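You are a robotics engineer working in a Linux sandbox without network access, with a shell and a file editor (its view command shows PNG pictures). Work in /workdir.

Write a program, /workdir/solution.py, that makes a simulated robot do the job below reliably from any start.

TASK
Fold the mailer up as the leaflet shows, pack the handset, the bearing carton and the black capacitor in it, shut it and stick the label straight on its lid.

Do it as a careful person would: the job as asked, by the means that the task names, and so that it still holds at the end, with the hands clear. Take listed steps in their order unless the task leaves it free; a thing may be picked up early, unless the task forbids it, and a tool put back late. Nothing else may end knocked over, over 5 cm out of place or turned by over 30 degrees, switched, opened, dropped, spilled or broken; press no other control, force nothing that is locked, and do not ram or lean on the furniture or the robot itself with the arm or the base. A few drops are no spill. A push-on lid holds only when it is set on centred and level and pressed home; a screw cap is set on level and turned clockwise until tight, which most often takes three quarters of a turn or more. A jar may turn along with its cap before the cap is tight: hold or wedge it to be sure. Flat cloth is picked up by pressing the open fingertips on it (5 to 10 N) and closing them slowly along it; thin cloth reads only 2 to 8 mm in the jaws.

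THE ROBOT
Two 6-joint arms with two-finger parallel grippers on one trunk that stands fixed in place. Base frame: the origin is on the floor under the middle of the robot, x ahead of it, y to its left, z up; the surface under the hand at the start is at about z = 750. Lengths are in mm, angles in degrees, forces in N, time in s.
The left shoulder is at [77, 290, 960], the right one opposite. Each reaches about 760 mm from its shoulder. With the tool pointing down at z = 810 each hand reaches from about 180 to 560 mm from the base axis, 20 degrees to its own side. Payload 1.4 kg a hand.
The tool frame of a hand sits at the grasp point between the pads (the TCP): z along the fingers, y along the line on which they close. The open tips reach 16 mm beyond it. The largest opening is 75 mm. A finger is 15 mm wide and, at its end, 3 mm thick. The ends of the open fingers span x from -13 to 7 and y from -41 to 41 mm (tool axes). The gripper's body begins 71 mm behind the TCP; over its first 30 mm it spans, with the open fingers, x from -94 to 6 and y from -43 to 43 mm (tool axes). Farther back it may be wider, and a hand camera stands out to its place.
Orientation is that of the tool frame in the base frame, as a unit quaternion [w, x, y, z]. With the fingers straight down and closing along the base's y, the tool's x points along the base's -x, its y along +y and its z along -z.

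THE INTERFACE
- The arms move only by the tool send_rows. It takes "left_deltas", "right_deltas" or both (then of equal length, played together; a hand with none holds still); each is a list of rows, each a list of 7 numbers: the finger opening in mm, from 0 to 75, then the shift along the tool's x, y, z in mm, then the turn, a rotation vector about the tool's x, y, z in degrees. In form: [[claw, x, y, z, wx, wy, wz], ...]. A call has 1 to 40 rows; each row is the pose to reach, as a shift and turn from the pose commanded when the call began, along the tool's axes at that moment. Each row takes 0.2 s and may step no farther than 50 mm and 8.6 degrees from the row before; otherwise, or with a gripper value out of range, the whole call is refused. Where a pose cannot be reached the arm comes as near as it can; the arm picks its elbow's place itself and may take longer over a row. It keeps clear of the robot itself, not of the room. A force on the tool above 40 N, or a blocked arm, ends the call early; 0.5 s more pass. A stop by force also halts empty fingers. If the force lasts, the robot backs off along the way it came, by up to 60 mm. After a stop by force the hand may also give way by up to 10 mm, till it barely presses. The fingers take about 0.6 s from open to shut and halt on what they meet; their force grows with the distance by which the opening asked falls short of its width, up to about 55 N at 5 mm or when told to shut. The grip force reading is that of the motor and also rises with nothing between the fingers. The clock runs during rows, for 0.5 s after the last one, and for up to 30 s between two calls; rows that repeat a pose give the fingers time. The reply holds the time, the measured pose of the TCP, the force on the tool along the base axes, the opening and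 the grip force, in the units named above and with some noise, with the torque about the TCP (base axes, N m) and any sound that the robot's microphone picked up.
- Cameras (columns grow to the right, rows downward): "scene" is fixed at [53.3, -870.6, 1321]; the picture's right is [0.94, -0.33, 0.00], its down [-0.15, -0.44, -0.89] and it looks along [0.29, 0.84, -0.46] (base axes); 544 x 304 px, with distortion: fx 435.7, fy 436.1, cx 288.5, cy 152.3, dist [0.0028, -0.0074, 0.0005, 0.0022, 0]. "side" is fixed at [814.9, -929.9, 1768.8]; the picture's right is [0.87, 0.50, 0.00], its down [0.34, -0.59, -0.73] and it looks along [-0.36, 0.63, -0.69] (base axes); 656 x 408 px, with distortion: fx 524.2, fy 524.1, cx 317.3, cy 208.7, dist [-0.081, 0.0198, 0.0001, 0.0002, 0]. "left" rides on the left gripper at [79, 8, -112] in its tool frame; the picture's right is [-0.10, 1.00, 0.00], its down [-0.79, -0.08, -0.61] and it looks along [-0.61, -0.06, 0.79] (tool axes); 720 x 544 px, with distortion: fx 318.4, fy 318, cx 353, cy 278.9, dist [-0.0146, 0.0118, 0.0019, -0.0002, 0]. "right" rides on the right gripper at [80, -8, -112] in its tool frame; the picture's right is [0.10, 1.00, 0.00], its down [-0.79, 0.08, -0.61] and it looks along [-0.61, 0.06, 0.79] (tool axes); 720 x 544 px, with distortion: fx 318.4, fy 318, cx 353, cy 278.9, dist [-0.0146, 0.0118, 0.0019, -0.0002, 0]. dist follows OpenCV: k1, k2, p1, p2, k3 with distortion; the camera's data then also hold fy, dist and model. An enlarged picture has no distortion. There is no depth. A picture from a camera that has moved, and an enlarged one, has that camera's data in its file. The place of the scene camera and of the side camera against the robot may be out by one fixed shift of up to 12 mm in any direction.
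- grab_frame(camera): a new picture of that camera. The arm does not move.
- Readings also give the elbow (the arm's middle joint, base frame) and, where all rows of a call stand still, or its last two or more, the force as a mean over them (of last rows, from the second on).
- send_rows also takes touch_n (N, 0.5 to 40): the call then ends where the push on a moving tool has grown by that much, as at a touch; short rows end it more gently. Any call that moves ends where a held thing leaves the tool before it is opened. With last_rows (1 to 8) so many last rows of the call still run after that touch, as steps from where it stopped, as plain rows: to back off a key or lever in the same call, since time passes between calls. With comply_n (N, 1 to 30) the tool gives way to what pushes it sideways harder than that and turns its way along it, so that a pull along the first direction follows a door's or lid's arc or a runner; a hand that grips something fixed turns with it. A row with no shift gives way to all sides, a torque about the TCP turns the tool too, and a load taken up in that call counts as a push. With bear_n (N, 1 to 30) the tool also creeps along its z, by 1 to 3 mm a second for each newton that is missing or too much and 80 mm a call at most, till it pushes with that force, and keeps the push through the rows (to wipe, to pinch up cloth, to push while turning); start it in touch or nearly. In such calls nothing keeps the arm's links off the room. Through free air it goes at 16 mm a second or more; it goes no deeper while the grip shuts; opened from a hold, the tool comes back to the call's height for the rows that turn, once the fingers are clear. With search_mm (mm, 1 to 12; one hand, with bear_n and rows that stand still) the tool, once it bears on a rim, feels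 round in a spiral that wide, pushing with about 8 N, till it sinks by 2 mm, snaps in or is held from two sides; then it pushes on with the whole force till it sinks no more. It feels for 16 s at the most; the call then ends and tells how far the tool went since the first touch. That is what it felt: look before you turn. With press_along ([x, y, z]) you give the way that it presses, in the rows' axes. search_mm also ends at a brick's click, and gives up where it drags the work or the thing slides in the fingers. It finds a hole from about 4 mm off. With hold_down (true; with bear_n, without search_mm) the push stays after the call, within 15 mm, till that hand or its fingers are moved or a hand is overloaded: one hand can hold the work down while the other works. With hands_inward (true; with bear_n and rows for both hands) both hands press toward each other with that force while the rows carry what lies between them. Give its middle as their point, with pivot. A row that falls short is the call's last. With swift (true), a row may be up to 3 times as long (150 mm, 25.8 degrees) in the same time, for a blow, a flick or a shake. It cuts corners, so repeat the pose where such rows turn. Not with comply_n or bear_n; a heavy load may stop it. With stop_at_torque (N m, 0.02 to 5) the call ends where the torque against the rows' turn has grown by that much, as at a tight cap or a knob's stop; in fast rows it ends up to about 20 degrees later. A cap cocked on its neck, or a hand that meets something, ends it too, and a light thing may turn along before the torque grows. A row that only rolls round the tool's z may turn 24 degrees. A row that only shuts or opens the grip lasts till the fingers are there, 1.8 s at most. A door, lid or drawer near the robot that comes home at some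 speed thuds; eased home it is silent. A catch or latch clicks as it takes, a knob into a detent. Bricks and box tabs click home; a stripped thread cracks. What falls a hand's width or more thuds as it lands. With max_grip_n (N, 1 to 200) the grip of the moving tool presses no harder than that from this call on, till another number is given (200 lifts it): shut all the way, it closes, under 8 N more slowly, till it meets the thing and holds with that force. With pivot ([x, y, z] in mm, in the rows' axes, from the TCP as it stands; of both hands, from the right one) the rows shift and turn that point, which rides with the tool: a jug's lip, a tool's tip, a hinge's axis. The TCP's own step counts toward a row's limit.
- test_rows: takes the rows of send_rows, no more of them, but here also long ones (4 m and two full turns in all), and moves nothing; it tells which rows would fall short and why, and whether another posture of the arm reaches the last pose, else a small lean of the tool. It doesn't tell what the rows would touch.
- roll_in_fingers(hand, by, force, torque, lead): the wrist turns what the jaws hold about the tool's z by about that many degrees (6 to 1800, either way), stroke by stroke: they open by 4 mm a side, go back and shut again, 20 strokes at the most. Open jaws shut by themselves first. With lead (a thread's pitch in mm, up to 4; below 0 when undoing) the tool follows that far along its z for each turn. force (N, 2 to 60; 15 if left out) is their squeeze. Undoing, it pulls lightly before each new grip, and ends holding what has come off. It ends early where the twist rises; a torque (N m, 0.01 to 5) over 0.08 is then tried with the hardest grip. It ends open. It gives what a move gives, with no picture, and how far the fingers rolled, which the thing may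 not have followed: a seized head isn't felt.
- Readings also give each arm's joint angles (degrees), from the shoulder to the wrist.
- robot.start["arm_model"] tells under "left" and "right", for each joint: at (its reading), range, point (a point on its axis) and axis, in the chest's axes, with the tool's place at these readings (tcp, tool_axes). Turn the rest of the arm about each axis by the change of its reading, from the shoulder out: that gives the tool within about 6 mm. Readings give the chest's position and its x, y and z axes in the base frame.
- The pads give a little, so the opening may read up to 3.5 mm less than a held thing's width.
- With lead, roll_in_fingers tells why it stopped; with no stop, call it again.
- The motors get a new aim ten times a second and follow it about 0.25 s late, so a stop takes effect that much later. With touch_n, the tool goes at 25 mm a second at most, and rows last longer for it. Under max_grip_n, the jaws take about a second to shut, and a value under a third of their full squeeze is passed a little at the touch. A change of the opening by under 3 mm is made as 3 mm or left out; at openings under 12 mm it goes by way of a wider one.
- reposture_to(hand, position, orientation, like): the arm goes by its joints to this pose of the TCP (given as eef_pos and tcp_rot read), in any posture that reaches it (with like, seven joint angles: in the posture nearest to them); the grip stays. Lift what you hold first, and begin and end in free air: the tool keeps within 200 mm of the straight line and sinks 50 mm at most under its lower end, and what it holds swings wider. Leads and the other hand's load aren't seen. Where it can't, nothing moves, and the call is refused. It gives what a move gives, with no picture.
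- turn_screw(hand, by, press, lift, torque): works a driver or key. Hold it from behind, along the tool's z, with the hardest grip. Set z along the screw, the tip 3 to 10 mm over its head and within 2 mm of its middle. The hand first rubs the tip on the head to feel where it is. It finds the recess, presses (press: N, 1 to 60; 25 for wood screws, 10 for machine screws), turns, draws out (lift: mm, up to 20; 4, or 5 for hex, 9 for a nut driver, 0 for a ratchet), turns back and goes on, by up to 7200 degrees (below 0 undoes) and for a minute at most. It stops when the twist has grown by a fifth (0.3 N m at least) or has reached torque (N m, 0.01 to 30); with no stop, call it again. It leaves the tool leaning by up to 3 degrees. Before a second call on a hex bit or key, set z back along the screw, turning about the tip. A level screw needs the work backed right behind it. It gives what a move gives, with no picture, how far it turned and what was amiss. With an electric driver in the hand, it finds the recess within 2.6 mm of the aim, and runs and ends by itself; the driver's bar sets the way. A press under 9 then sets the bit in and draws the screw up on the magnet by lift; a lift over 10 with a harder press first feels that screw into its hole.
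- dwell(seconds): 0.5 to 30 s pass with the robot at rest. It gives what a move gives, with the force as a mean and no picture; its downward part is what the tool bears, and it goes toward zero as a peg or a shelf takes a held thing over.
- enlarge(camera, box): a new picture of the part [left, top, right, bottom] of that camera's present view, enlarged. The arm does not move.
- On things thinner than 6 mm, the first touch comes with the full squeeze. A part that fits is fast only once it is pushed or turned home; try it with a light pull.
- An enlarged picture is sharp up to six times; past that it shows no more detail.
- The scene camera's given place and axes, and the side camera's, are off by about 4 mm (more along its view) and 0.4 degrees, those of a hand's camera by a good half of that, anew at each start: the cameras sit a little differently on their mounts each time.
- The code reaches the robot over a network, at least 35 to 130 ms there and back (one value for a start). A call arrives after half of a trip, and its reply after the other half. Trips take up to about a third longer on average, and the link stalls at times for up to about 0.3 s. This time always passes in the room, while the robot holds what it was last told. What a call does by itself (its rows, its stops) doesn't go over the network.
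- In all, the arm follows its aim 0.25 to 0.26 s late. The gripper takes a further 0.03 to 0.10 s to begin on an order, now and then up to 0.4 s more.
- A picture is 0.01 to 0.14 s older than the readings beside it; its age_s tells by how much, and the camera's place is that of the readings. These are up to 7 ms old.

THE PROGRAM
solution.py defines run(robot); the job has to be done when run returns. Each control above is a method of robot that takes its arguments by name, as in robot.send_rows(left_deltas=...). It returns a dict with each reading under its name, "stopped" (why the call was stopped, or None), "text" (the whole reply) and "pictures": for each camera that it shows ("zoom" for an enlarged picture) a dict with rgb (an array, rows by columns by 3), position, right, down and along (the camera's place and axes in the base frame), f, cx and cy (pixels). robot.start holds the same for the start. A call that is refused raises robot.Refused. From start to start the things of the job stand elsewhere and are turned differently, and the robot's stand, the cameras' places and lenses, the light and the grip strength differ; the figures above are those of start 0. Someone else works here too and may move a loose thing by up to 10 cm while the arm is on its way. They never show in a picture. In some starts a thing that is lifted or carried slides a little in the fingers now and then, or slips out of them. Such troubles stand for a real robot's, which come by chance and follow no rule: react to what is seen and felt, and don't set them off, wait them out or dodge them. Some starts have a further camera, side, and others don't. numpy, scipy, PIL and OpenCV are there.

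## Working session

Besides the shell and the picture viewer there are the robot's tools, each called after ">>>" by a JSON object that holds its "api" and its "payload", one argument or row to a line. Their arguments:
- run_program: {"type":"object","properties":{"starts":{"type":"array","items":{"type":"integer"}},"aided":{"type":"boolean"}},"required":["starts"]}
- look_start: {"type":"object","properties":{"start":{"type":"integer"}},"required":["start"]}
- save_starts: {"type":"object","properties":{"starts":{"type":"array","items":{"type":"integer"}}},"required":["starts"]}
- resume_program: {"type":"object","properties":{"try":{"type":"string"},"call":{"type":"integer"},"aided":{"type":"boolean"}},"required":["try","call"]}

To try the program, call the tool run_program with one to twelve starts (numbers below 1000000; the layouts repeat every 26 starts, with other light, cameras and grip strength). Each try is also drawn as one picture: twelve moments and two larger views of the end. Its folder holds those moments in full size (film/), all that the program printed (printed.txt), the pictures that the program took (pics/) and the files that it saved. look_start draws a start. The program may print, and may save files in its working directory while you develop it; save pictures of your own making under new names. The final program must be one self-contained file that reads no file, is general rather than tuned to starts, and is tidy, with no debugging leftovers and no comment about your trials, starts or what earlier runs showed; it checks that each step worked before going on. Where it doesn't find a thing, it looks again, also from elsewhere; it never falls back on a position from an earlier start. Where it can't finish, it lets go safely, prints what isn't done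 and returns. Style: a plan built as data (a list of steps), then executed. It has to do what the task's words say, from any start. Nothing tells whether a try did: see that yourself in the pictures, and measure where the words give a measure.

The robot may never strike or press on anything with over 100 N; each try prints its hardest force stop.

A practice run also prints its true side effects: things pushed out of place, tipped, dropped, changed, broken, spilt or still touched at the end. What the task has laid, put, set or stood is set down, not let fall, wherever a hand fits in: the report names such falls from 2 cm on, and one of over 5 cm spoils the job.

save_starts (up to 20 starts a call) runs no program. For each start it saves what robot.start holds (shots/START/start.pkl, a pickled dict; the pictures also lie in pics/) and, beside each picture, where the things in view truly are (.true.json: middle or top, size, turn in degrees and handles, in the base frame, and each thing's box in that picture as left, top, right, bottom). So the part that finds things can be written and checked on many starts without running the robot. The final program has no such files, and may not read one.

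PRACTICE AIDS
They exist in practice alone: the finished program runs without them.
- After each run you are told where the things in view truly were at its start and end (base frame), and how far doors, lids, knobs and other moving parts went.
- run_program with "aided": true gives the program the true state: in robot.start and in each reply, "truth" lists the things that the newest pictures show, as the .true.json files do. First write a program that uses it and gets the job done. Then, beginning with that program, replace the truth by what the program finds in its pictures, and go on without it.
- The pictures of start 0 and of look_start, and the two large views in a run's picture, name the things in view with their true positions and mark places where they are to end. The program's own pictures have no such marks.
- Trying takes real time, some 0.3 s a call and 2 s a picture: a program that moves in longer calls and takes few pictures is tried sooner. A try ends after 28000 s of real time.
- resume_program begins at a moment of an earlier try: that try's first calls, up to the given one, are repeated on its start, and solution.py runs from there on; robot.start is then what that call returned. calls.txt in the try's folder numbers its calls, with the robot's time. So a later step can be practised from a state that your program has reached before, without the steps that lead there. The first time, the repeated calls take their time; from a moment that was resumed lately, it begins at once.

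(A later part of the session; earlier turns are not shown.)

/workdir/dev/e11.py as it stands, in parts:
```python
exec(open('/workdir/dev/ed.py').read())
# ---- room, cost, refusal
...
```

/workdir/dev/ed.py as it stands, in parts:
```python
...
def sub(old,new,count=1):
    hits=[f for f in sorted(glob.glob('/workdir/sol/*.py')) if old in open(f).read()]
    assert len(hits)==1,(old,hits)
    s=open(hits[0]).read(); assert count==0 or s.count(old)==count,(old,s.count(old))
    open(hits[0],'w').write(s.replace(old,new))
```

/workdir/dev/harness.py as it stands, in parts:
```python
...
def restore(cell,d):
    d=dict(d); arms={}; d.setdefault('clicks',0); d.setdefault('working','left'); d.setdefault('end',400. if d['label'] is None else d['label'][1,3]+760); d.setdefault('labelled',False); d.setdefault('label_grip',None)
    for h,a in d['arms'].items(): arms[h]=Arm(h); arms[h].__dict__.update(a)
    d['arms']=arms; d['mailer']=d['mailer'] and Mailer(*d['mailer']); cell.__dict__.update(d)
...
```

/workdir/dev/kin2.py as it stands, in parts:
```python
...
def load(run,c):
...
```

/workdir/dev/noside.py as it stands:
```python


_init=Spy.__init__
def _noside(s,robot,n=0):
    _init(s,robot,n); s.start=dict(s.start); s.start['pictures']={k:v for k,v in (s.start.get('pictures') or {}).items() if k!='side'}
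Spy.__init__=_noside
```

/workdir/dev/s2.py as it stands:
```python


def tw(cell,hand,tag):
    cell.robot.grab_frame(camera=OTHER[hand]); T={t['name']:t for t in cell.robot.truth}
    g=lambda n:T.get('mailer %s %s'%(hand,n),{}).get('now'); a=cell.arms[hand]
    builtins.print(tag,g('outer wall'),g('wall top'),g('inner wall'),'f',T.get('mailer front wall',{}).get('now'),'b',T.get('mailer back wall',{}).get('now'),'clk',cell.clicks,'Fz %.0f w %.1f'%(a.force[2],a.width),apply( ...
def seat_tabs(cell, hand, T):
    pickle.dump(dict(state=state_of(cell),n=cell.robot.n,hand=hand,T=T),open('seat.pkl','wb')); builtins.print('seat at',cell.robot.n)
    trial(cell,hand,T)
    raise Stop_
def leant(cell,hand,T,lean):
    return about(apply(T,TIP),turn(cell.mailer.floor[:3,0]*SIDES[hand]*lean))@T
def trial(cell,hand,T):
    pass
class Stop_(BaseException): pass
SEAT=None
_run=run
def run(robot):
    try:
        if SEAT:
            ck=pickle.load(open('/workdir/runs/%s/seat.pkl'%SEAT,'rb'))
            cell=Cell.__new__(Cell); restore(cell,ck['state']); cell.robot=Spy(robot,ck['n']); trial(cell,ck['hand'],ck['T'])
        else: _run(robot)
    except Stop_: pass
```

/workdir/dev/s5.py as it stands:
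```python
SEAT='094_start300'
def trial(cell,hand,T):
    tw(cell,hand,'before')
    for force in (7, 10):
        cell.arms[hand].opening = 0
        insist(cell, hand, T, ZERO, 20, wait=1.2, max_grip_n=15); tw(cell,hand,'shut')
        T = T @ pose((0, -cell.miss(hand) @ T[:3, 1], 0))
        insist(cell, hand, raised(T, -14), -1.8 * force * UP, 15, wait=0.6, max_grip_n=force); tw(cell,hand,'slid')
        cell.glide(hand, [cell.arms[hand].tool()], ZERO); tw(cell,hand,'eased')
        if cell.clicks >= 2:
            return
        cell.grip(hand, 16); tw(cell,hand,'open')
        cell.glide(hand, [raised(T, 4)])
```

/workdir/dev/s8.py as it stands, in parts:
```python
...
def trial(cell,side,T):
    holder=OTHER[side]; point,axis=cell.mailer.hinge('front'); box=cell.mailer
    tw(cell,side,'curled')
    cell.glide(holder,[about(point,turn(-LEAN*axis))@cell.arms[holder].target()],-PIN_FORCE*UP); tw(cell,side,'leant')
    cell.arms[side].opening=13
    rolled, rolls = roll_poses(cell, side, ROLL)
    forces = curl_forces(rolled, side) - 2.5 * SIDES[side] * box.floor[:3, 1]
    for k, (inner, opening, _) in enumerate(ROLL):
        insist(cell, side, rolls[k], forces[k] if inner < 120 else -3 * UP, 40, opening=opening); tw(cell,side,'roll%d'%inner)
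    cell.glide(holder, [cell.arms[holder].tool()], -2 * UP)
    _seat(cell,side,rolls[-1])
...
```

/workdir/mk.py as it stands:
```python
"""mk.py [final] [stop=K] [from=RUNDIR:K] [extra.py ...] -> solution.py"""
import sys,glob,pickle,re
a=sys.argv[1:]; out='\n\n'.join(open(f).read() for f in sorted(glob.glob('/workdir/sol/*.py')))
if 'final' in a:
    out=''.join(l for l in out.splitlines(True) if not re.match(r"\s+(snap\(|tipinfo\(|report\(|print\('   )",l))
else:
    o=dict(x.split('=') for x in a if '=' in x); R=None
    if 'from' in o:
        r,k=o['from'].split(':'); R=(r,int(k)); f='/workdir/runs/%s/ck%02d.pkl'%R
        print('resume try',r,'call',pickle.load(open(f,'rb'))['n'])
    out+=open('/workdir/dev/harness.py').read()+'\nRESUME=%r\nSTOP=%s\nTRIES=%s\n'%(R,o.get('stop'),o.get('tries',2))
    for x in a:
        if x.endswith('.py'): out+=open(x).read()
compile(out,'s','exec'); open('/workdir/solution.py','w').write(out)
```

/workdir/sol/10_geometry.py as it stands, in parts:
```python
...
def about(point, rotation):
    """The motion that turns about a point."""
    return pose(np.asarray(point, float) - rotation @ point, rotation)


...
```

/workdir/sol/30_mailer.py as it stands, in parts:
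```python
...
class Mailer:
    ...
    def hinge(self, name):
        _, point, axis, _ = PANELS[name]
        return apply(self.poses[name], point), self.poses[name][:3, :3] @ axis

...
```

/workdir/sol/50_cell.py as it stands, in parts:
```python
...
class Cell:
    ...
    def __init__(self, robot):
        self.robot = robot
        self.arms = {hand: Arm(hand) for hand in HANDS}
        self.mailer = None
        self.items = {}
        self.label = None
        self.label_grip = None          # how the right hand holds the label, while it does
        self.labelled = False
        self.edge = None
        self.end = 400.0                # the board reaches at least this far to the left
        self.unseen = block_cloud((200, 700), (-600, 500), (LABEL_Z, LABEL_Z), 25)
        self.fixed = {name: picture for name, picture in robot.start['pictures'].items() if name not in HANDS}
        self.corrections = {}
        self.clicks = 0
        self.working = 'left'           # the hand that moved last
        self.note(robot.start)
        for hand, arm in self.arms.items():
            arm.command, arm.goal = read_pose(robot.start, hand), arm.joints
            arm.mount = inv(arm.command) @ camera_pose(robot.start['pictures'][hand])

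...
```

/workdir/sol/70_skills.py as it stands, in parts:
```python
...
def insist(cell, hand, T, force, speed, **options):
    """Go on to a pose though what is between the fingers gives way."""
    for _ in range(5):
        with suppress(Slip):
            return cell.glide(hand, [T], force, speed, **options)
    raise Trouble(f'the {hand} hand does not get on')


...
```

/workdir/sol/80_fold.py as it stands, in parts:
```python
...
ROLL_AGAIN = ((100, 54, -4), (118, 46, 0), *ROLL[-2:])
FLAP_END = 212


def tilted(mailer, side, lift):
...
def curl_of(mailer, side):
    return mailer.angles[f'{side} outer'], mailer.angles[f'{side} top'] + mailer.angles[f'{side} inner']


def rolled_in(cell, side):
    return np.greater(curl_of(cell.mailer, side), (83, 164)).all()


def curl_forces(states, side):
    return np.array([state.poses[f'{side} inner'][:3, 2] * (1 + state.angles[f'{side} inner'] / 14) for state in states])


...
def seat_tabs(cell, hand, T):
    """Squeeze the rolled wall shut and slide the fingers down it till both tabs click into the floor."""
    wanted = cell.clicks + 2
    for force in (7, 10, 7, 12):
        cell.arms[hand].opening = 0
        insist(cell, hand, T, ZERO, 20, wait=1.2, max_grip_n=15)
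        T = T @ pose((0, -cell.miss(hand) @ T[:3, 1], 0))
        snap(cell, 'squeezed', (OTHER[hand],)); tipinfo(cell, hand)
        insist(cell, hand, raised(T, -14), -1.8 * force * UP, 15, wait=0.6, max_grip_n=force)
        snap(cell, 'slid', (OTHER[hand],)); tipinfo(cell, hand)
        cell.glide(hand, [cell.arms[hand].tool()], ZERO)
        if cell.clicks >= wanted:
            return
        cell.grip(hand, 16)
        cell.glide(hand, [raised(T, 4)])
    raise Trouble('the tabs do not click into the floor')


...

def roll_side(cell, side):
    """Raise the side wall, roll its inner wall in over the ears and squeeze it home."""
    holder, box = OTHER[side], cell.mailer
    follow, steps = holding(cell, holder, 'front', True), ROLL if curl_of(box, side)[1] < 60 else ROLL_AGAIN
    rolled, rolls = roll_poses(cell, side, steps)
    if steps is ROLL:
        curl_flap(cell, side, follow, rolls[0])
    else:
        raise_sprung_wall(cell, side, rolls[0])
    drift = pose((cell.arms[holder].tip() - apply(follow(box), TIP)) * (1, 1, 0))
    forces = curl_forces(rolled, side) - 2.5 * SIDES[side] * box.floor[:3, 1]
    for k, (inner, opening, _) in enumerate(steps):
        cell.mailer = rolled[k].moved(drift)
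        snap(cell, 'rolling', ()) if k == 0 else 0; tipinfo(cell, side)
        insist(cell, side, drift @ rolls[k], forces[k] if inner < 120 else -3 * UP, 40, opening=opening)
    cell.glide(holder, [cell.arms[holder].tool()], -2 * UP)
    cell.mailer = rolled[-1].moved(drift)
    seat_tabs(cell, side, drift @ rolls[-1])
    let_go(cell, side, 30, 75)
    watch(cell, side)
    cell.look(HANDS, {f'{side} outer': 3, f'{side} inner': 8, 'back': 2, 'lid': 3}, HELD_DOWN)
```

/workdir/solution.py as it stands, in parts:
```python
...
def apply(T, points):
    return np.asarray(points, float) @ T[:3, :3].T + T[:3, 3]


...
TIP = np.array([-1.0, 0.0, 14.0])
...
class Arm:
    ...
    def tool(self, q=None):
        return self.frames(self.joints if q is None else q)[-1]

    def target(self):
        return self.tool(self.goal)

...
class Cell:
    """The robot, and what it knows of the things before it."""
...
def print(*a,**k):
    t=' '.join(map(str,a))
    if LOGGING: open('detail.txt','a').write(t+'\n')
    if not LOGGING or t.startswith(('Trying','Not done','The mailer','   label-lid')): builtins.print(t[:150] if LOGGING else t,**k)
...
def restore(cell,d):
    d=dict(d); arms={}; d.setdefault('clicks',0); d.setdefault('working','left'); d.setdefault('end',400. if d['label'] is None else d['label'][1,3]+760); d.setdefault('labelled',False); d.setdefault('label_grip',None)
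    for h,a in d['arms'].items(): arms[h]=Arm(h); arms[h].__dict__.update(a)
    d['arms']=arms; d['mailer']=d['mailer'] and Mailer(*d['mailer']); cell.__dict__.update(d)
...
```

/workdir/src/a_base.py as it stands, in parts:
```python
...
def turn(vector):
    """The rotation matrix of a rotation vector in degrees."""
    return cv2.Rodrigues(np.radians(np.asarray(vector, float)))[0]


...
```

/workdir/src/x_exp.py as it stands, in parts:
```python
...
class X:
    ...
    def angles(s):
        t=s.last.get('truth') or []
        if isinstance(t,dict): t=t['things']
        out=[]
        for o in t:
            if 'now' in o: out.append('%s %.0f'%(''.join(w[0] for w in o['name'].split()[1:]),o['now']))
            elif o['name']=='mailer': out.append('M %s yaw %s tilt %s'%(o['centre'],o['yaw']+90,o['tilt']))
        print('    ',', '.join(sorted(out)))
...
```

```bash
cd /workdir; cat dev/lib.py | head -30; cat dev/ed.py; python3 mk.py tries=1 >/dev/null; python3 - <<'E'
import runpy,pickle,numpy as np
g=runpy.run_path('solution.py'); globals().update(g)
ck=pickle.load(open('runs/094_start300/seat.pkl','rb')); cell=Cell.__new__(Cell); restore(cell,ck['state'])
a=cell.arms['right']
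for dq in (np.zeros(6),np.array([-0.4,2.9,0,3.7,2.7,-1.7]),np.array([-0.2,3.,-0.3,4.4,3.4,-1.7])):
    T=a.tool(a.joints+dq); print(apply(T,TIP),T[:3,1]*100,np.degrees(np.arcsin(T[2,1])),T[:3,2]*100)
T=a.target(); print('target',apply(T,TIP),T[:3,1]*100,np.degrees(np.arcsin(T[2,1])))
for k in range(14,21):
    ck=pickle.load(open('runs/094_start300/ck%02d.pkl'%k,'rb')); cell=Cell.__new__(Cell); restore(cell,ck['state']); a=cell.arms['right']
    print(k,[ (apply(T,TIP),round(np.degrees(np.arcsin(T[2,1])),1)) for T in (a.tool(),a.target())],round(cell.mailer.angles['front'],1))
E
grep -o "^==.*\|front [0-9]*/[0-9]*" runs/094_start300/detail.txt | tr '\n' ' ' | cut -c700-
```

```text
import glob,pickle,json,sys,time
for f in sorted(glob.glob('/workdir/sol/*.py')): exec(compile(open(f).read(),f,'exec'))
np.set_printoptions(precision=2,suppress=True,linewidth=200)
def things(s):
    T={}
    for f in glob.glob(f'/workdir/shots/{s}/pics/*.true.json'):
        for t in json.load(open(f))['things']: T[t['name']]=t
    return T
def start(s): return pickle.load(open(f'/workdir/shots/{s}/start.pkl','rb'))
def rpose(r,h):
    w,x,y,z=r[h+'_tcp_rot']; return pose(r[h+'_eef_pos'],Rotation.from_quat([x,y,z,w]).as_matrix())
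def overlay(v,m,path=None):
    im=(v.rgb[:,:,::-1]*(0.6+0.4*v.clear[...,None])).clip(0,255).astype(np.uint8).copy()
    pts,px,n,pan,bk=expected_edges(v,m)
    for u,b in zip(px,bk): cv2.circle(im,(int(round(u[0]*4)),int(round(u[1]*4))),4,(255,0,0) if b else (0,0,255),-1,8,2)
    if path: cv2.imwrite(path,im)
    return im
exec(open('/workdir/dev/harness.py').read().split('def run(robot)')[0].replace('Cell.view=spy_view',''))
np.set_printoptions(precision=1,suppress=True,linewidth=200)
def rundir(r): return sorted(glob.glob('/workdir/runs/%s*'%r),key=len)[0]
def load_cell(r,k):
    c=Cell.__new__(Cell); restore(c,pickle.load(open(rundir(r)+'/ck%02d.pkl'%k,'rb'))['state']); return c
def load_view(r,n):
    d=pickle.load(open(rundir(r)+'/v%04d.pkl'%n,'rb')); v=View(d['pic'],d['camera'],(1,.2) if d['name'] in HANDS else (1,.08))
    v.clear=np.unpackbits(d['clear'])[:v.clear.size].reshape(v.clear.shape); c=Cell.__new__(Cell); restore(c,d['state']); v.name=d['name']; v.raw=d['pic']['rgb']
    class R: truth=d['truth']
    c.robot=R; return v,c
def view_numbers(r): return sorted(int(f[-8:-4]) for f in glob.glob(rundir(r)+'/v*.pkl'))
def sheet(ims,cols,W,path='/workdir/dev/m.png'):
    ims=[cv2.resize(i,(W,int(i.shape[0]*W/i.shape[1])),interpolation=cv2.INTER_AREA) for i in ims]; rows=[]
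import glob
def sub(old,new,count=1):
    hits=[f for f in sorted(glob.glob('/workdir/sol/*.py')) if old in open(f).read()]
    assert len(hits)==1,(old,hits)
    s=open(hits[0]).read(); assert count==0 or s.count(old)==count,(old,s.count(old))
    open(hits[0],'w').write(s.replace(old,new))
[369.6 -29.6 797.1] [-100.     0.6   -2.7] -1.5373417519438635 [  2.3  73.  -68.3]
[358.1 -49.  769.9] [-99.9   1.3   3. ] 1.69948449871749 [ -1.3  66.4 -74.8]
[357.7 -50.  768.8] [-99.9   1.5   3.2] 1.8056458153340056 [ -1.4  65.3 -75.7]
target [369.1 -31.3 795. ] [-100.     0.4   -2.6] -1.4866446754029108
14 [(array([ 381.9, -102.2,  932.7]), np.float64(-30.1)), (array([ 383.2, -102.8,  931.7]), np.float64(-30.0))] 85.4
15 [(array([380.7, -43.5, 795.4]), np.float64(-0.9)), (array([381.1, -41.8, 799.6]), np.float64(-1.0))] 87.1
16 [(array([367.4, -33.8, 795.5]), np.float64(-0.8)), (array([368.4, -33.5, 799.4]), np.float64(-1.0))] 86.6
17 [(array([367.5, -33.4, 795.4]), np.float64(-0.8)), (array([368.4, -33.5, 799.4]), np.float64(-1.0))] 86.6
18 [(array([367.8, -32.9, 795.2]), np.float64(-0.9)), (array([368.4, -33.5, 799.4]), np.float64(-1.0))] 88.7
19 [(array([367.9, -32.4, 795.4]), np.float64(-1.0)), (array([368.4, -33.5, 799.4]), np.float64(-1.0))] 89.7
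20 [(array([368. , -32. , 795.2]), np.float64(-1.0)), (array([368.4, -33.5, 799.4]), np.float64(-1.0))] 89.7
317) front 87/90 front 87/90 == 17 fold_back_ear left (call 332) front 87/90 front 89/90 front 89/90 == 18 fold_front_ear left (call 362) front 89/90 front 90/90 front 90/90 == 19 square_back_wall left (call 392) front 90/92 front 90/89 == 20 roll_side left (call 407) front 84/85 front 83/84 front 90/89 
```

```bash
cd /workdir; cat > dev/e38.py <<'E'
exec(open('/workdir/dev/ed.py').read())
sub("""FLAP_END = 212
""","""FLAP_END = 212
FRONT_HELD = 87.5     # the side wall's top catches on a front wall that leans in, and on its ear if it leans far out
""")
sub("""def rolled_in(cell, side):
    return np.greater(curl_of(cell.mailer, side), (83, 164)).all()
""","""def rolled_in(cell, side):
    return np.greater(curl_of(cell.mailer, side), (83, 164 if side in cell.clicked else 175)).all()
""")
sub("""    wanted = cell.clicks + 2
""","""    before = cell.clicks
""")
sub("""        if cell.clicks >= wanted:
            return
""","""        if cell.clicks > before:
            cell.clicked.add(hand)
        if cell.clicks > before + 1:
            return
""")
sub("""        self.clicks = 0
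""","""        self.clicks = 0
        self.clicked = set()            # the sides on which tabs were heard to click into the floor
""")
sub('''def roll_side(cell, side):
''','''def lean_front_wall(cell, holder):
    """Turn the jaws that hold the front wall, so that it leans out a little."""
    arm, (point, axis) = cell.arms[holder], cell.mailer.hinge('front')
    inward = arm.tool()[:3, 1] * np.sign(arm.tool()[:3, 1] @ cell.mailer.floor[:3, 0])
    lack = FRONT_HELD - np.degrees(np.arccos(inward[2]))
    if abs(lack) > 1:
        insist(cell, holder, about(point, turn(axis * lack)) @ arm.target(), None, 40)


def roll_side(cell, side):
''')
sub("""    forces = curl_forces(rolled, side) - 2.5""","""    lean_front_wall(cell, holder)
    forces = curl_forces(rolled, side) - 2.5""")
E
python3 dev/e38.py; sed -i "s/d.setdefault('clicks',0);/d.setdefault('clicks',0); d.setdefault('clicked',set());/" dev/harness.py
sed "s/^SEAT=.*//" dev/s5.py > dev/s9.py; echo "FRONT_HELD=92" > dev/s10.py; python3 mk.py tries=1 from=094_start300:20 dev/noside.py dev/s2.py dev/s9.py dev/s10.py; sync
```

```text
resume try 094_start300 call 407
```

>>> {"api": "resume_program", "payload": {
  "try": "094_start300",
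  "call": 407,
  "aided": true
}}

```text
start 300: the program ran to its end; ended at 455 s after 69 calls; force stops 0; side effects: post box front is still touched; post box left inner is still touched; picture: runs/100_start300/film.png
truly, at the start (base frame, mm): mailer middle [437.0, 10.0, 763.0], turned -90.0 degrees; handset middle [478.0, 259.0, 770.0], turned -87.0 degrees; mailer inside top [441.0, 10.0, 764.0], turned -90.0 degrees; bearing carton middle [455.0, 382.0, 770.0], turned 51.0 degrees; black capacitor middle [354.0, 382.0, 771.0], turned 125.0 degrees; label middle [477.0, -310.0, 837.0], turned -90.0 degrees; mailer right front ear middle [352.0, -98.0, 763.0], turned to -0.0 degrees (shut 90.0, open 0.0); mailer front wall middle [350.0, 10.0, 763.0], turned to 0.0 degrees (shut 90.0, open 0.0); mailer left front ear middle [352.0, 118.0, 763.0], turned to -0.0 degrees (shut 90.0, open 0.0); mailer left inner wall middle [437.0, 193.0, 763.0], turned to -0.0 degrees (shut 90.0, open 0.0); mailer left wall top middle [437.0, 160.0, 763.0], turned to -0.0 degrees (shut 90.0, open 0.0); mailer left outer wall middle [437.0, 127.0, 763.0], turned to 0.0 degrees (shut 90.0, open 0.0); mailer right outer wall middle [437.0, -107.0, 763.0], turned to 0.0 degrees (shut 90.0, open 0.0); mailer right wall top middle [437.0, -140.0, 763.0], turned to -0.0 degrees (shut 90.0, open 0.0); mailer right inner wall middle [437.0, -173.0, 763.0], turned to -0.0 degrees (shut 90.0, open 0.0); mailer left back ear middle [522.0, 118.0, 763.0], turned to 0.0 degrees (shut 90.0, open 0.0)
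truly, at the end (base frame, mm): mailer middle [414.0, 4.0, 763.0], turned -90.0 degrees; handset middle [388.0, 299.0, 770.0], turned -59.0 degrees; mailer inside top [418.0, 4.0, 764.0], turned -90.0 degrees; bearing carton middle [455.0, 382.0, 770.0], turned 51.0 degrees; black capacitor middle [354.0, 382.0, 771.0], turned 125.0 degrees; label middle [477.0, -310.0, 837.0], turned -90.0 degrees; mailer left inner wall middle [415.0, 79.0, 797.0], turned to 102.6 degrees (shut 90.0, open 0.0); mailer left outer wall middle [415.0, 90.0, 794.0], turned to 89.3 degrees (shut 90.0, open 0.0); mailer left front ear middle [384.0, 88.0, 792.0], turned to 89.5 degrees (shut 90.0, open 0.0); mailer left wall top middle [415.0, 88.0, 826.0], turned to 65.7 degrees (shut 90.0, open 0.0); mailer left back ear middle [448.0, 87.0, 794.0], turned to 89.5 degrees (shut 90.0, open 0.0); mailer front wall middle [359.0, 4.0, 794.0], turned to 91.3 degrees (shut 90.0, open 0.0); mailer right front ear middle [358.0, -104.0, 792.0], turned to -0.6 degrees (shut 90.0, open 0.0); mailer right outer wall middle [414.0, -113.0, 763.0], turned to 0.7 degrees (shut 90.0, open 0.0); mailer left lid wing middle [470.0, 104.0, 881.0], turned to 1.4 degrees (shut 90.0, open 0.0); mailer back wall middle [472.0, 4.0, 794.0], turned to 86.0 degrees (shut 90.0, open 0.0)
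truly, parts that move: mailer right front ear turns from 90 (shut) to 0 (open) degrees: -0 at the start, -0.8 to 2.5 on the way, -0.6 at the end; mailer front wall turns from 90 (shut) to 0 (open) degrees: 0 at the start, -6.5 to 144.8 on the way, 91.3 at the end; mailer left front ear turns from 90 (shut) to 0 (open) degrees: -0 at the start, -8 to 153.7 on the way, 89.5 at the end; mailer left inner wall turns from 90 (shut) to 0 (open) degrees: -0 at the start, -0 to 112.8 on the way, 102.6 at the end; mailer left wall top turns from 90 (shut) to 0 (open) degrees: -0 at the start, -0 to 78 on the way, 65.7 at the end; mailer left outer wall turns from 90 (shut) to 0 (open) degrees: 0 at the start, -0.4 to 90.4 on the way, 89.3 at the end; mailer right outer wall turns from 90 (shut) to 0 (open) degrees: 0 at the start, 0 to 3.1 on the way, 0.7 at the end; mailer right wall top turns from 90 (shut) to 0 (open) degrees: -0 at the start, -0 to 2.8 on the way, 2.7 at the end
seat at 447
before 88.9 78.0 83.8 f 91.3 b 86.0 clk 0 Fz 2 w 21.8 [-3.8 75.6 24.8]
shut 89.8 72.1 108.2 f 91.3 b 86.0 clk 0 Fz -0 w 6.0 [-2.6 84.6 24.3]
slid 89.8 72.6 107.6 f 91.3 b 86.0 clk 0 Fz 12 w 6.2 [-0.5 84.9  6.8]
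eased 89.8 72.5 107.7 f 91.3 b 86.0 clk 0 Fz 3 w 6.2 [ 0.3 84.   7.8]
open 89.7 71.6 105.7 f 91.3 b 86.0 clk 0 Fz 2 w 16.3 [ 0.5 85.6  7.8]
shut 90.0 67.3 112.8 f 91.3 b 86.0 clk 0 Fz 2 w 6.0 [-0.5 84.6 29.2]
slid 89.8 73.0 107.2 f 91.3 b 86.0 clk 0 Fz 16 w 6.0 [ 2.6 85.2  6.9]
eased 89.8 73.1 107.1 f 91.3 b 86.0 clk 0 Fz 4 w 6.0 [ 4.6 83.9  7.9]
open 89.6 71.5 102.9 f 91.3 b 86.0 clk 0 Fz 3 w 16.1 [ 4.9 83.3  8.3]
```

```bash
cd /workdir; echo "FRONT_HELD=84" > dev/s10.py; python3 mk.py tries=1 from=094_start300:20 dev/noside.py dev/s2.py dev/s9.py dev/s10.py; sync
```

```text
resume try 094_start300 call 407
```

>>> {"api": "resume_program", "payload": {
  "try": "094_start300",
  "call": 407,
  "aided": true
}}

```text
start 300: the program ran to its end; ended at 442 s after 59 calls; force stops 0; side effects: post box is still touched; post box front is still touched; post box left side is still touched; post box left inner is still touched; picture: runs/101_start300/film.png
truly, at the start (base frame, mm): mailer middle [437.0, 10.0, 763.0], turned -90.0 degrees; handset middle [478.0, 259.0, 770.0], turned -87.0 degrees; mailer inside top [441.0, 10.0, 764.0], turned -90.0 degrees; bearing carton middle [455.0, 382.0, 770.0], turned 51.0 degrees; black capacitor middle [354.0, 382.0, 771.0], turned 125.0 degrees; label middle [477.0, -310.0, 837.0], turned -90.0 degrees; mailer right front ear middle [352.0, -98.0, 763.0], turned to -0.0 degrees (shut 90.0, open 0.0); mailer front wall middle [350.0, 10.0, 763.0], turned to 0.0 degrees (shut 90.0, open 0.0); mailer left front ear middle [352.0, 118.0, 763.0], turned to -0.0 degrees (shut 90.0, open 0.0); mailer left inner wall middle [437.0, 193.0, 763.0], turned to -0.0 degrees (shut 90.0, open 0.0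); mailer left wall top middle [437.0, 160.0, 763.0], turned to -0.0 degrees (shut 90.0, open 0.0); mailer left outer wall middle [437.0, 127.0, 763.0], turned to 0.0 degrees (shut 90.0, open 0.0); mailer right outer wall middle [437.0, -107.0, 763.0], turned to 0.0 degrees (shut 90.0, open 0.0); mailer right wall top middle [437.0, -140.0, 763.0], turned to -0.0 degrees (shut 90.0, open 0.0); mailer right inner wall middle [437.0, -173.0, 763.0], turned to -0.0 degrees (shut 90.0, open 0.0); mailer left back ear middle [522.0, 118.0, 763.0], turned to 0.0 degrees (shut 90.0, open 0.0)
truly, at the end (base frame, mm): mailer middle [414.0, 4.0, 763.0], turned -91.0 degrees; handset middle [388.0, 299.0, 770.0], turned -59.0 degrees; mailer inside top [418.0, 4.0, 764.0], turned -91.0 degrees; bearing carton middle [455.0, 382.0, 770.0], turned 51.0 degrees; black capacitor middle [354.0, 382.0, 771.0], turned 125.0 degrees; label middle [477.0, -310.0, 837.0], turned -90.0 degrees; mailer left outer wall middle [415.0, 90.0, 794.0], turned to 89.6 degrees (shut 90.0, open 0.0); mailer left inner wall middle [415.0, 86.0, 795.0], turned to 92.3 degrees (shut 90.0, open 0.0); mailer left front ear middle [380.0, 88.0, 795.0], turned to 89.5 degrees (shut 90.0, open 0.0); mailer front wall middle [355.0, 5.0, 793.0], turned to 83.9 degrees (shut 90.0, open 0.0); mailer left back ear middle [448.0, 87.0, 794.0], turned to 89.5 degrees (shut 90.0, open 0.0); mailer left wall top middle [415.0, 88.0, 825.0], turned to 88.1 degrees (shut 90.0, open 0.0); mailer right front ear middle [353.0, -103.0, 792.0], turned to -0.6 degrees (shut 90.0, open 0.0); mailer right outer wall middle [413.0, -113.0, 763.0], turned to 0.6 degrees (shut 90.0, open 0.0); mailer back wall middle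 [472.0, 4.0, 794.0], turned to 86.6 degrees (shut 90.0, open 0.0); mailer left lid wing middle [469.0, 104.0, 881.0], turned to 1.4 degrees (shut 90.0, open 0.0)
truly, parts that move: mailer right front ear turns from 90 (shut) to 0 (open) degrees: -0 at the start, -0.8 to -0 on the way, -0.6 at the end; mailer front wall turns from 90 (shut) to 0 (open) degrees: 0 at the start, 0 to 89.4 on the way, 83.9 at the end; mailer left front ear turns from 90 (shut) to 0 (open) degrees: -0 at the start, -0 to 90.5 on the way, 89.5 at the end; mailer left inner wall turns from 90 (shut) to 0 (open) degrees: -0 at the start, -0 to 108 on the way, 92.3 at the end; mailer left wall top turns from 90 (shut) to 0 (open) degrees: -0 at the start, -0 to 95.8 on the way, 88.1 at the end; mailer left outer wall turns from 90 (shut) to 0 (open) degrees: 0 at the start, 0 to 90.4 on the way, 89.6 at the end; mailer right outer wall turns from 90 (shut) to 0 (open) degrees: 0 at the start, 0 to 1.9 on the way, 0.6 at the end; mailer right wall top turns from 90 (shut) to 0 (open) degrees: -0 at the start, -0 to 3.2 on the way, 3.2 at the end
seat at 456
before 90.2 95.7 64.5 f 84.7 b 85.6 clk 0 Fz 2 w 22.3 [-2.4 74.7 24.7]
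shut 89.8 72.2 108.0 f 84.0 b 85.6 clk 0 Fz -1 w 6.0 [-1.  84.4 24.5]
slid 89.6 88.1 92.3 f 83.9 b 86.6 clk 2 Fz 12 w 6.2 [-0.  84.7  6.8]
eased 89.6 88.1 92.3 f 83.9 b 86.6 clk 2 Fz 2 w 6.2 [ 1.5 84.3  7.8]
```

```bash
cd /workdir; sed -i 's/^FRONT_HELD = 87.5     #/FRONT_HELD = 87     #/' sol/80_fold.py; python3 mk.py tries=1; diff <(sed -n '/^def fold_back_ear/,/^def roll_side/p' runs/081_start10/solution.py) <(sed -n '/^def fold_back_ear/,/^def roll_side/p' solution.py) | cut -c1-170 | head -70; for s in 10 19 22; do grep -o "^== [0-9]* [a-z_]*\|back [0-9]*/[0-9?]*" runs/081_start$s/detail.txt | tr '\n' ' ' | sed 's/.*== 14/== 14/' | cut -c1-500; echo; done
```

```text
7c7
<     fold_over(cell, side, f'{side} back ear', [(x, 116 * s) for x in (77, 77, 68)], 88, UPRIGHT, {'back': 10, 'front': 2},
---
>     fold_over(cell, side, f'{side} back ear', [(x, 116 * s) for x in (77, 77, 68)], 92, UPRIGHT, {'back': 10, 'front': 2},
17c17
<     if cell.mailer.angles['back'] > 81:
---
>     if cell.mailer.angles['back'] > 84:
29c29
<     cell.mailer = cell.mailer.folded({'back': 86})
---
>     cell.mailer = cell.mailer.folded({'back': 88})
37a38
> ROLL_AGAIN = ((100, 54, -4), (118, 46, 0), *ROLL[-2:])
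38a40
> FRONT_HELD = 87     # the side wall's top catches on a front wall that leans in, and on its ear if it leans far out
50a53,56
> def curl_of(mailer, side):
>     return mailer.angles[f'{side} outer'], mailer.angles[f'{side} top'] + mailer.angles[f'{side} inner']
> 
> 
52,53c58,62
<     angles = cell.mailer.angles
<     return angles[f'{side} outer'] > 83 and angles[f'{side} top'] + angles[f'{side} inner'] > 164
---
>     return np.greater(curl_of(cell.mailer, side), (83, 164 if side in cell.clicked else 175)).all()
> 
> 
> def curl_forces(states, side):
>     return np.array([state.poses[f'{side} inner'][:3, 2] * (1 + state.angles[f'{side} inner'] / 14) for state in states])
56c65
< def roll_poses(cell, side):
---
> def roll_poses(cell, side, steps):
59c68
<     states = [curled(box, side, 90, inner) for inner, _, _ in ROLL] + [curled(box, side, 90, 180)]
---
>     states = [curled(box, side, 90, inner) for inner, _, _ in steps] + [curled(box, side, 90, 180)]
63,64c72,73
<         R = box.floor[:3, :3] @ rx(-s * ROLL[k][2] if k < len(ROLL) else 0) @ aim(0, lean, 0)
<         if k == len(ROLL):
---
>         R = box.floor[:3, :3] @ rx(-s * steps[k][2] if k < len(steps) else 0) @ aim(0, lean, 0)
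>         if k == len(steps):
67c76
<         return touch @ pose((0, s * ROLL[k][1] / 2, 0))
---
>         return touch @ pose((0, s * steps[k][1] / 2, 0))
70c79
<                                [opening for _, opening, _ in ROLL] + [10], forces=[ZERO] * len(ROLL) + [-20 * UP])
---
>                                [opening for _, opening, _ in steps] + [10], forces=[ZERO] * len(steps) + [-20 * UP])
75c84
<     wanted = cell.clicks + 2
---
>     before = cell.clicks
84c93,95
<         if cell.clicks >= wanted:
---
>         if cell.clicks > before:
>             cell.clicked.add(hand)
>         if cell.clicks > before + 1:
105a117,153
> 
> 
> def curl_flap(cell, side, follow, ending):
>     """Get a fingertip under a side flap, tilting the box while the flap lies low, and push the flap upright."""
>     holder, box, (outer, inner) = OTHER[side], cell.mailer, curl_of(cell.mailer, side)
>     steps = CURL if outer < 18 else [(0, min(outer, 70), inner)] + [step for step in CURL if step[1] > min(outer, 70) + 6]
>     states = [tilted(curled(box, side, *angles), side, lift) for lift, *angles in steps]
== 14 hold_box back 61/63 == 15 shift_box == 16 square_back_wall back 95/92 back 86/86 == 17 fold_back_ear == 18 fold_front_ear back 86/86 back 86/86 back 86/86 == 19 square_back_wall == 20 roll_side back 86/84 back 86/? back 86/82 back 86/82 back 86/83 back 86/83 back 86/83 back 86/83 back 86/83 back 86/83 back 86/83 back 83/? back 83/? 

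== 14 hold_box back 60/63 == 15 shift_box == 16 square_back_wall back 95/92 back 86/86 == 17 fold_back_ear == 18 fold_front_ear back 86/86 back 86/86 back 86/86 == 19 square_back_wall == 20 roll_side back 86/84 back 86/83 back 86/? back 86/83 back 86/83 back 86/83 back 86/83 back 86/83 back 86/83 back 86/83 back 86/83 back 86/83 back 83/? back 83/? 

== 14 hold_box back 60/63 == 15 shift_box back 63/63 == 16 square_back_wall back 95/92 back 86/86 == 17 fold_back_ear == 18 fold_front_ear back 86/86 back 86/86 back 86/86 == 19 square_back_wall == 20 roll_side back 86/84 back 86/84 back 86/? back 86/82 back 86/82 back 86/83 back 86/83 back 86/83 back 86/83 back 86/83 back 86/83 back 86/83 back 83/? back 83/? 
```

```bash
cd /workdir; python3 mk.py tries=5 dev/noside.py; cp sol/*.py sol_bak_094/; sync
```

```text
(no output)
```

>>> {"api": "run_program", "payload": {
  "starts": [300,306,309,323,366,382,374,386,383,368],
  "aided": true
}}

```text
start 300: the program ran to its end; ended at 755 s after 829 calls; force stops 0; side effects: none; picture: runs/102_start300/film.png
truly, at the start (base frame, mm): mailer middle [437.0, 10.0, 763.0], turned -90.0 degrees; handset middle [478.0, 259.0, 770.0], turned -87.0 degrees; mailer inside top [441.0, 10.0, 764.0], turned -90.0 degrees; bearing carton middle [455.0, 382.0, 770.0], turned 51.0 degrees; black capacitor middle [354.0, 382.0, 771.0], turned 125.0 degrees; label middle [477.0, -310.0, 837.0], turned -90.0 degrees; mailer right front ear middle [352.0, -98.0, 763.0], turned to -0.0 degrees (shut 90.0, open 0.0); mailer front wall middle [350.0, 10.0, 763.0], turned to 0.0 degrees (shut 90.0, open 0.0); mailer left front ear middle [352.0, 118.0, 763.0], turned to -0.0 degrees (shut 90.0, open 0.0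); mailer left inner wall middle [437.0, 193.0, 763.0], turned to -0.0 degrees (shut 90.0, open 0.0); mailer left wall top middle [437.0, 160.0, 763.0], turned to -0.0 degrees (shut 90.0, open 0.0); mailer left outer wall middle [437.0, 127.0, 763.0], turned to 0.0 degrees (shut 90.0, open 0.0); mailer right outer wall middle [437.0, -107.0, 763.0], turned to 0.0 degrees (shut 90.0, open 0.0); mailer right wall top middle [437.0, -140.0, 763.0], turned to -0.0 degrees (shut 90.0, open 0.0); mailer right inner wall middle [437.0, -173.0, 763.0], turned to -0.0 degrees (shut 90.0, open 0.0); mailer left back ear middle [522.0, 118.0, 763.0], turned to 0.0 degrees (shut 90.0, open 0.0)
truly, at the end (base frame, mm): mailer middle [404.0, 78.0, 763.0], turned -87.0 degrees; handset middle [384.0, 299.0, 770.0], turned -60.0 degrees; mailer inside top [408.0, 78.0, 764.0], turned -87.0 degrees; bearing carton middle [455.0, 382.0, 770.0], turned 51.0 degrees; black capacitor middle [354.0, 382.0, 771.0], turned 125.0 degrees; label middle [477.0, -310.0, 837.0], turned -90.0 degrees; label feeder middle [510.0, -310.0, 799.0], turned -90.0 degrees; mailer left lid wing middle [449.0, 180.0, 881.0], turned to 1.8 degrees (shut 90.0, open 0.0); mailer left wall top middle [400.0, 161.0, 825.0], turned to 87.9 degrees (shut 90.0, open 0.0); mailer left front ear middle [369.0, 160.0, 792.0], turned to 89.5 degrees (shut 90.0, open 0.0); mailer left outer wall middle [400.0, 163.0, 794.0], turned to 89.6 degrees (shut 90.0, open 0.0); mailer left inner wall middle [400.0, 159.0, 795.0], turned to 91.9 degrees (shut 90.0, open 0.0); mailer left back ear middle [432.0, 163.0, 793.0], turned to 89.5 degrees (shut 90.0, open 0.0); mailer tuck flap middle [445.0, 79.0, 962.0], turned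 to -0.0 degrees (shut 90.0, open 0.0); mailer lid middle [454.0, 80.0, 880.0], turned to 7.3 degrees (shut 90.0, open 0.0); mailer front wall middle [348.0, 75.0, 794.0], turned to 89.8 degrees (shut 90.0, open 0.0)
truly, parts that move: mailer right front ear turns from 90 (shut) to 0 (open) degrees: -0 at the start, -1 to 152.1 on the way, 88.1 at the end; mailer front wall turns from 90 (shut) to 0 (open) degrees: 0 at the start, -9.5 to 142.7 on the way, 89.8 at the end; mailer left front ear turns from 90 (shut) to 0 (open) degrees: -0 at the start, -5.7 to 154.2 on the way, 89.5 at the end; mailer left inner wall turns from 90 (shut) to 0 (open) degrees: -0 at the start, -0 to 106.2 on the way, 91.9 at the end; mailer left wall top turns from 90 (shut) to 0 (open) degrees: -0 at the start, -0 to 103.2 on the way, 87.9 at the end; mailer left outer wall turns from 90 (shut) to 0 (open) degrees: 0 at the start, -0.2 to 90.4 on the way, 89.6 at the end; mailer right outer wall turns from 90 (shut) to 0 (open) degrees: 0 at the start, 0 to 90.6 on the way, 51.4 at the end; mailer right wall top turns from 90 (shut) to 0 (open) degrees: -0 at the start, -0 to 101.1 on the way, 58.9 at the end
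Trying to fold the right ears in and roll the right wall over them: the tabs do not click into the floor
Trying to fold the right ears in and roll the right wall over them: the right hand has no room for its work
Trying to fold the right ears in and roll the right wall over them: the right hand has no room for its work
Trying to fold the right ears in and roll the right wall over them: the right hand has no room for its work
Trying to fold the right ears in and roll the right wall over them: the right hand has no room for its work
Not done: fold the right ears in and roll the right wall over them; draw the box to where it is packed; pack the bearing carton; pack the black capaci
   label-lid [   2.6 -390.7  -43. ] yaw -3 tilt 0

start 306: the program ran to its end; ended at 1102 s after 1273 calls; force stops 0; side effects: none; picture: runs/102_start306/film.png
truly, at the start (base frame, mm): mailer middle [396.0, -135.0, 763.0], turned -63.0 degrees; handset middle [462.0, 212.0, 770.0], turned 5.0 degrees; mailer inside top [400.0, -133.0, 764.0], turned -63.0 degrees; bearing carton middle [319.0, 127.0, 770.0], turned 109.0 degrees; black capacitor middle [275.0, 238.0, 771.0], turned 3.0 degrees; label middle [427.0, -460.0, 837.0], turned -90.0 degrees; mailer left inner wall middle [313.0, 28.0, 763.0], turned to -0.0 degrees (shut 90.0, open 0.0); mailer left wall top middle [328.0, -1.0, 763.0], turned to -0.0 degrees (shut 90.0, open 0.0); mailer front wall middle [319.0, -174.0, 763.0], turned to 0.0 degrees (shut 90.0, open 0.0); mailer left outer wall middle [343.0, -31.0, 763.0], turned to 0.0 degrees (shut 90.0, open 0.0); mailer left back ear middle [423.0, 0.0, 763.0], turned to 0.0 degrees (shut 90.0, open 0.0); mailer left front ear middle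 [271.0, -77.0, 763.0], turned to -0.0 degrees (shut 90.0, open 0.0); mailer right front ear middle [369.0, -270.0, 763.0], turned to -0.0 degrees (shut 90.0, open 0.0); mailer left lid wing middle [506.0, 33.0, 763.0], turned to 0.0 degrees (shut 90.0, open 0.0); mailer right outer wall middle [449.0, -239.0, 763.0], turned to 0.0 degrees (shut 90.0, open 0.0); mailer right wall top middle [464.0, -269.0, 763.0], turned to -0.0 degrees (shut 90.0, open 0.0)
truly, at the end (base frame, mm): mailer middle [436.0, -52.0, 763.0], turned -90.0 degrees; handset middle [438.0, -47.0, 772.0], turned 89.0 degrees; mailer inside top [440.0, -52.0, 764.0], turned -90.0 degrees; black capacitor middle [443.0, -6.0, 773.0], turned -8.0 degrees; label middle [434.0, -73.0, 824.0], turned -90.0 degrees; label feeder middle [460.0, -460.0, 799.0], turned -90.0 degrees; mailer right wall top middle [436.0, -136.0, 825.0], turned to 88.2 degrees (shut 90.0, open 0.0); mailer right front ear middle [405.0, -136.0, 793.0], turned to 89.5 degrees (shut 90.0, open 0.0); mailer right outer wall middle [436.0, -138.0, 794.0], turned to 89.6 degrees (shut 90.0, open 0.0); mailer right inner wall middle [436.0, -133.0, 795.0], turned to 91.6 degrees (shut 90.0, open 0.0); mailer right lid wing middle [436.0, -130.0, 800.0], turned to 89.2 degrees (shut 90.0, open 0.0); mailer right back ear middle [467.0, -136.0, 792.0], turned to 89.5 degrees (shut 90.0, open 0.0); mailer left wall top middle [436.0, 32.0, 825.0], turned to 87.7 degrees (shut 90.0, open 0.0); mailer left front ear middle [404.0, 31.0, 793.0], turned to 89.5 degrees (shut 90.0, open 0.0); mailer left outer wall middle [436.0, 34.0, 794.0], turned to 89.6 degrees (shut 90.0, open 0.0); packing board middle [469.0, -140.0, 756.0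], turned -90.0 degrees
truly, parts that move: mailer left inner wall turns from 90 (shut) to 0 (open) degrees: -0 at the start, -0 to 107.9 on the way, 91.7 at the end; mailer left wall top turns from 90 (shut) to 0 (open) degrees: -0 at the start, -0 to 97.3 on the way, 87.7 at the end; mailer front wall turns from 90 (shut) to 0 (open) degrees: 0 at the start, -5.6 to 143.8 on the way, 89.4 at the end; mailer left outer wall turns from 90 (shut) to 0 (open) degrees: 0 at the start, -0.3 to 90.4 on the way, 89.6 at the end; mailer left back ear turns from 90 (shut) to 0 (open) degrees: 0 at the start, -14.6 to 145.7 on the way, 89.5 at the end; mailer left front ear turns from 90 (shut) to 0 (open) degrees: -0 at the start, -6.6 to 154.1 on the way, 89.5 at the end; mailer right front ear turns from 90 (shut) to 0 (open) degrees: -0 at the start, -0.9 to 153.9 on the way, 89.5 at the end; mailer left lid wing turns from 90 (shut) to 0 (open) degrees: 0 at the start, -13.6 to 160.2 on the way, 92.3 at the end
Trying to pack the handset: stopped in row 7 (left hand): the held thing left the tool; the commanded pose is now the measured one
The mailer is folded, packed, shut and labelled.

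start 309: the program ran to its end; ended at 1217 s after 1361 calls; force stops 0; side effects: none; picture: runs/102_start309/film.png
truly, at the start (base frame, mm): mailer middle [460.0, -66.0, 763.0], turned -25.0 degrees; handset middle [388.0, 289.0, 770.0], turned 39.0 degrees; mailer inside top [462.0, -62.0, 764.0], turned -25.0 degrees; bearing carton middle [275.0, 390.0, 770.0], turned -13.0 degrees; black capacitor middle [477.0, 346.0, 771.0], turned 121.0 degrees; label middle [427.0, -310.0, 837.0], turned -90.0 degrees; label feeder middle [460.0, -310.0, 799.0], turned -90.0 degrees; mailer left lid wing middle [442.0, 135.0, 763.0], turned to 0.0 degrees (shut 90.0, open 0.0); mailer left back ear middle [398.0, 57.0, 763.0], turned to 0.0 degrees (shut 90.0, open 0.0); mailer left inner wall middle [294.0, 11.0, 763.0], turned to -0.0 degrees (shut 90.0, open 0.0); mailer left wall top middle [324.0, -2.0, 763.0], turned to -0.0 degrees (shut 90.0, open 0.0); mailer left outer wall middle [354.0, -16.0, 763.0], turned to 0.0 degrees (shut 90.0, open 0.0); mailer tuck flap middle [568.0, 166.0, 763.0], turned to -0.0 degrees (shut 90.0, open 0.0); mailer lid middle [533.0, 91.0, 763.0], turned to -0.0 degrees (shut 90.0, open 0.0); mailer front wall middle [423.0, -144.0, 763.0], turned to 0.0 degrees (shut 90.0, open 0.0); packing board middle [469.0, 10.0, 756.0], turned -90.0 degrees
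truly, at the end (base frame, mm): mailer middle [432.0, -3.0, 763.0], turned -89.0 degrees; handset middle [433.0, 1.0, 772.0], turned 91.0 degrees; mailer inside top [436.0, -3.0, 764.0], turned -89.0 degrees; bearing carton middle [429.0, -47.0, 772.0], turned -82.0 degrees; black capacitor middle [426.0, 47.0, 773.0], turned 174.0 degrees; label middle [430.0, -27.0, 824.0], turned -88.0 degrees; label feeder middle [460.0, -310.0, 799.0], turned -90.0 degrees; mailer right wall top middle [434.0, -87.0, 825.0], turned to 87.8 degrees (shut 90.0, open 0.0); mailer left wall top middle [429.0, 81.0, 825.0], turned to 87.9 degrees (shut 90.0, open 0.0); mailer right front ear middle [402.0, -87.0, 793.0], turned to 89.5 degrees (shut 90.0, open 0.0); mailer left front ear middle [398.0, 80.0, 793.0], turned to 89.5 degrees (shut 90.0, open 0.0); mailer right outer wall middle [434.0, -89.0, 794.0], turned to 89.6 degrees (shut 90.0, open 0.0); mailer left outer wall middle [429.0, 83.0, 794.0], turned to 89.6 degrees (shut 90.0, open 0.0); mailer right inner wall middle [434.0, -84.0, 795.0], turned to 91.9 degrees (shut 90.0, open 0.0); mailer right lid wing middle [434.0, -81.0, 800.0], turned to 88.7 degrees (shut 90.0, open 0.0); mailer left inner wall middle [429.0, 78.0, 795.0], turned to 91.4 degrees (shut 90.0, open 0.0)
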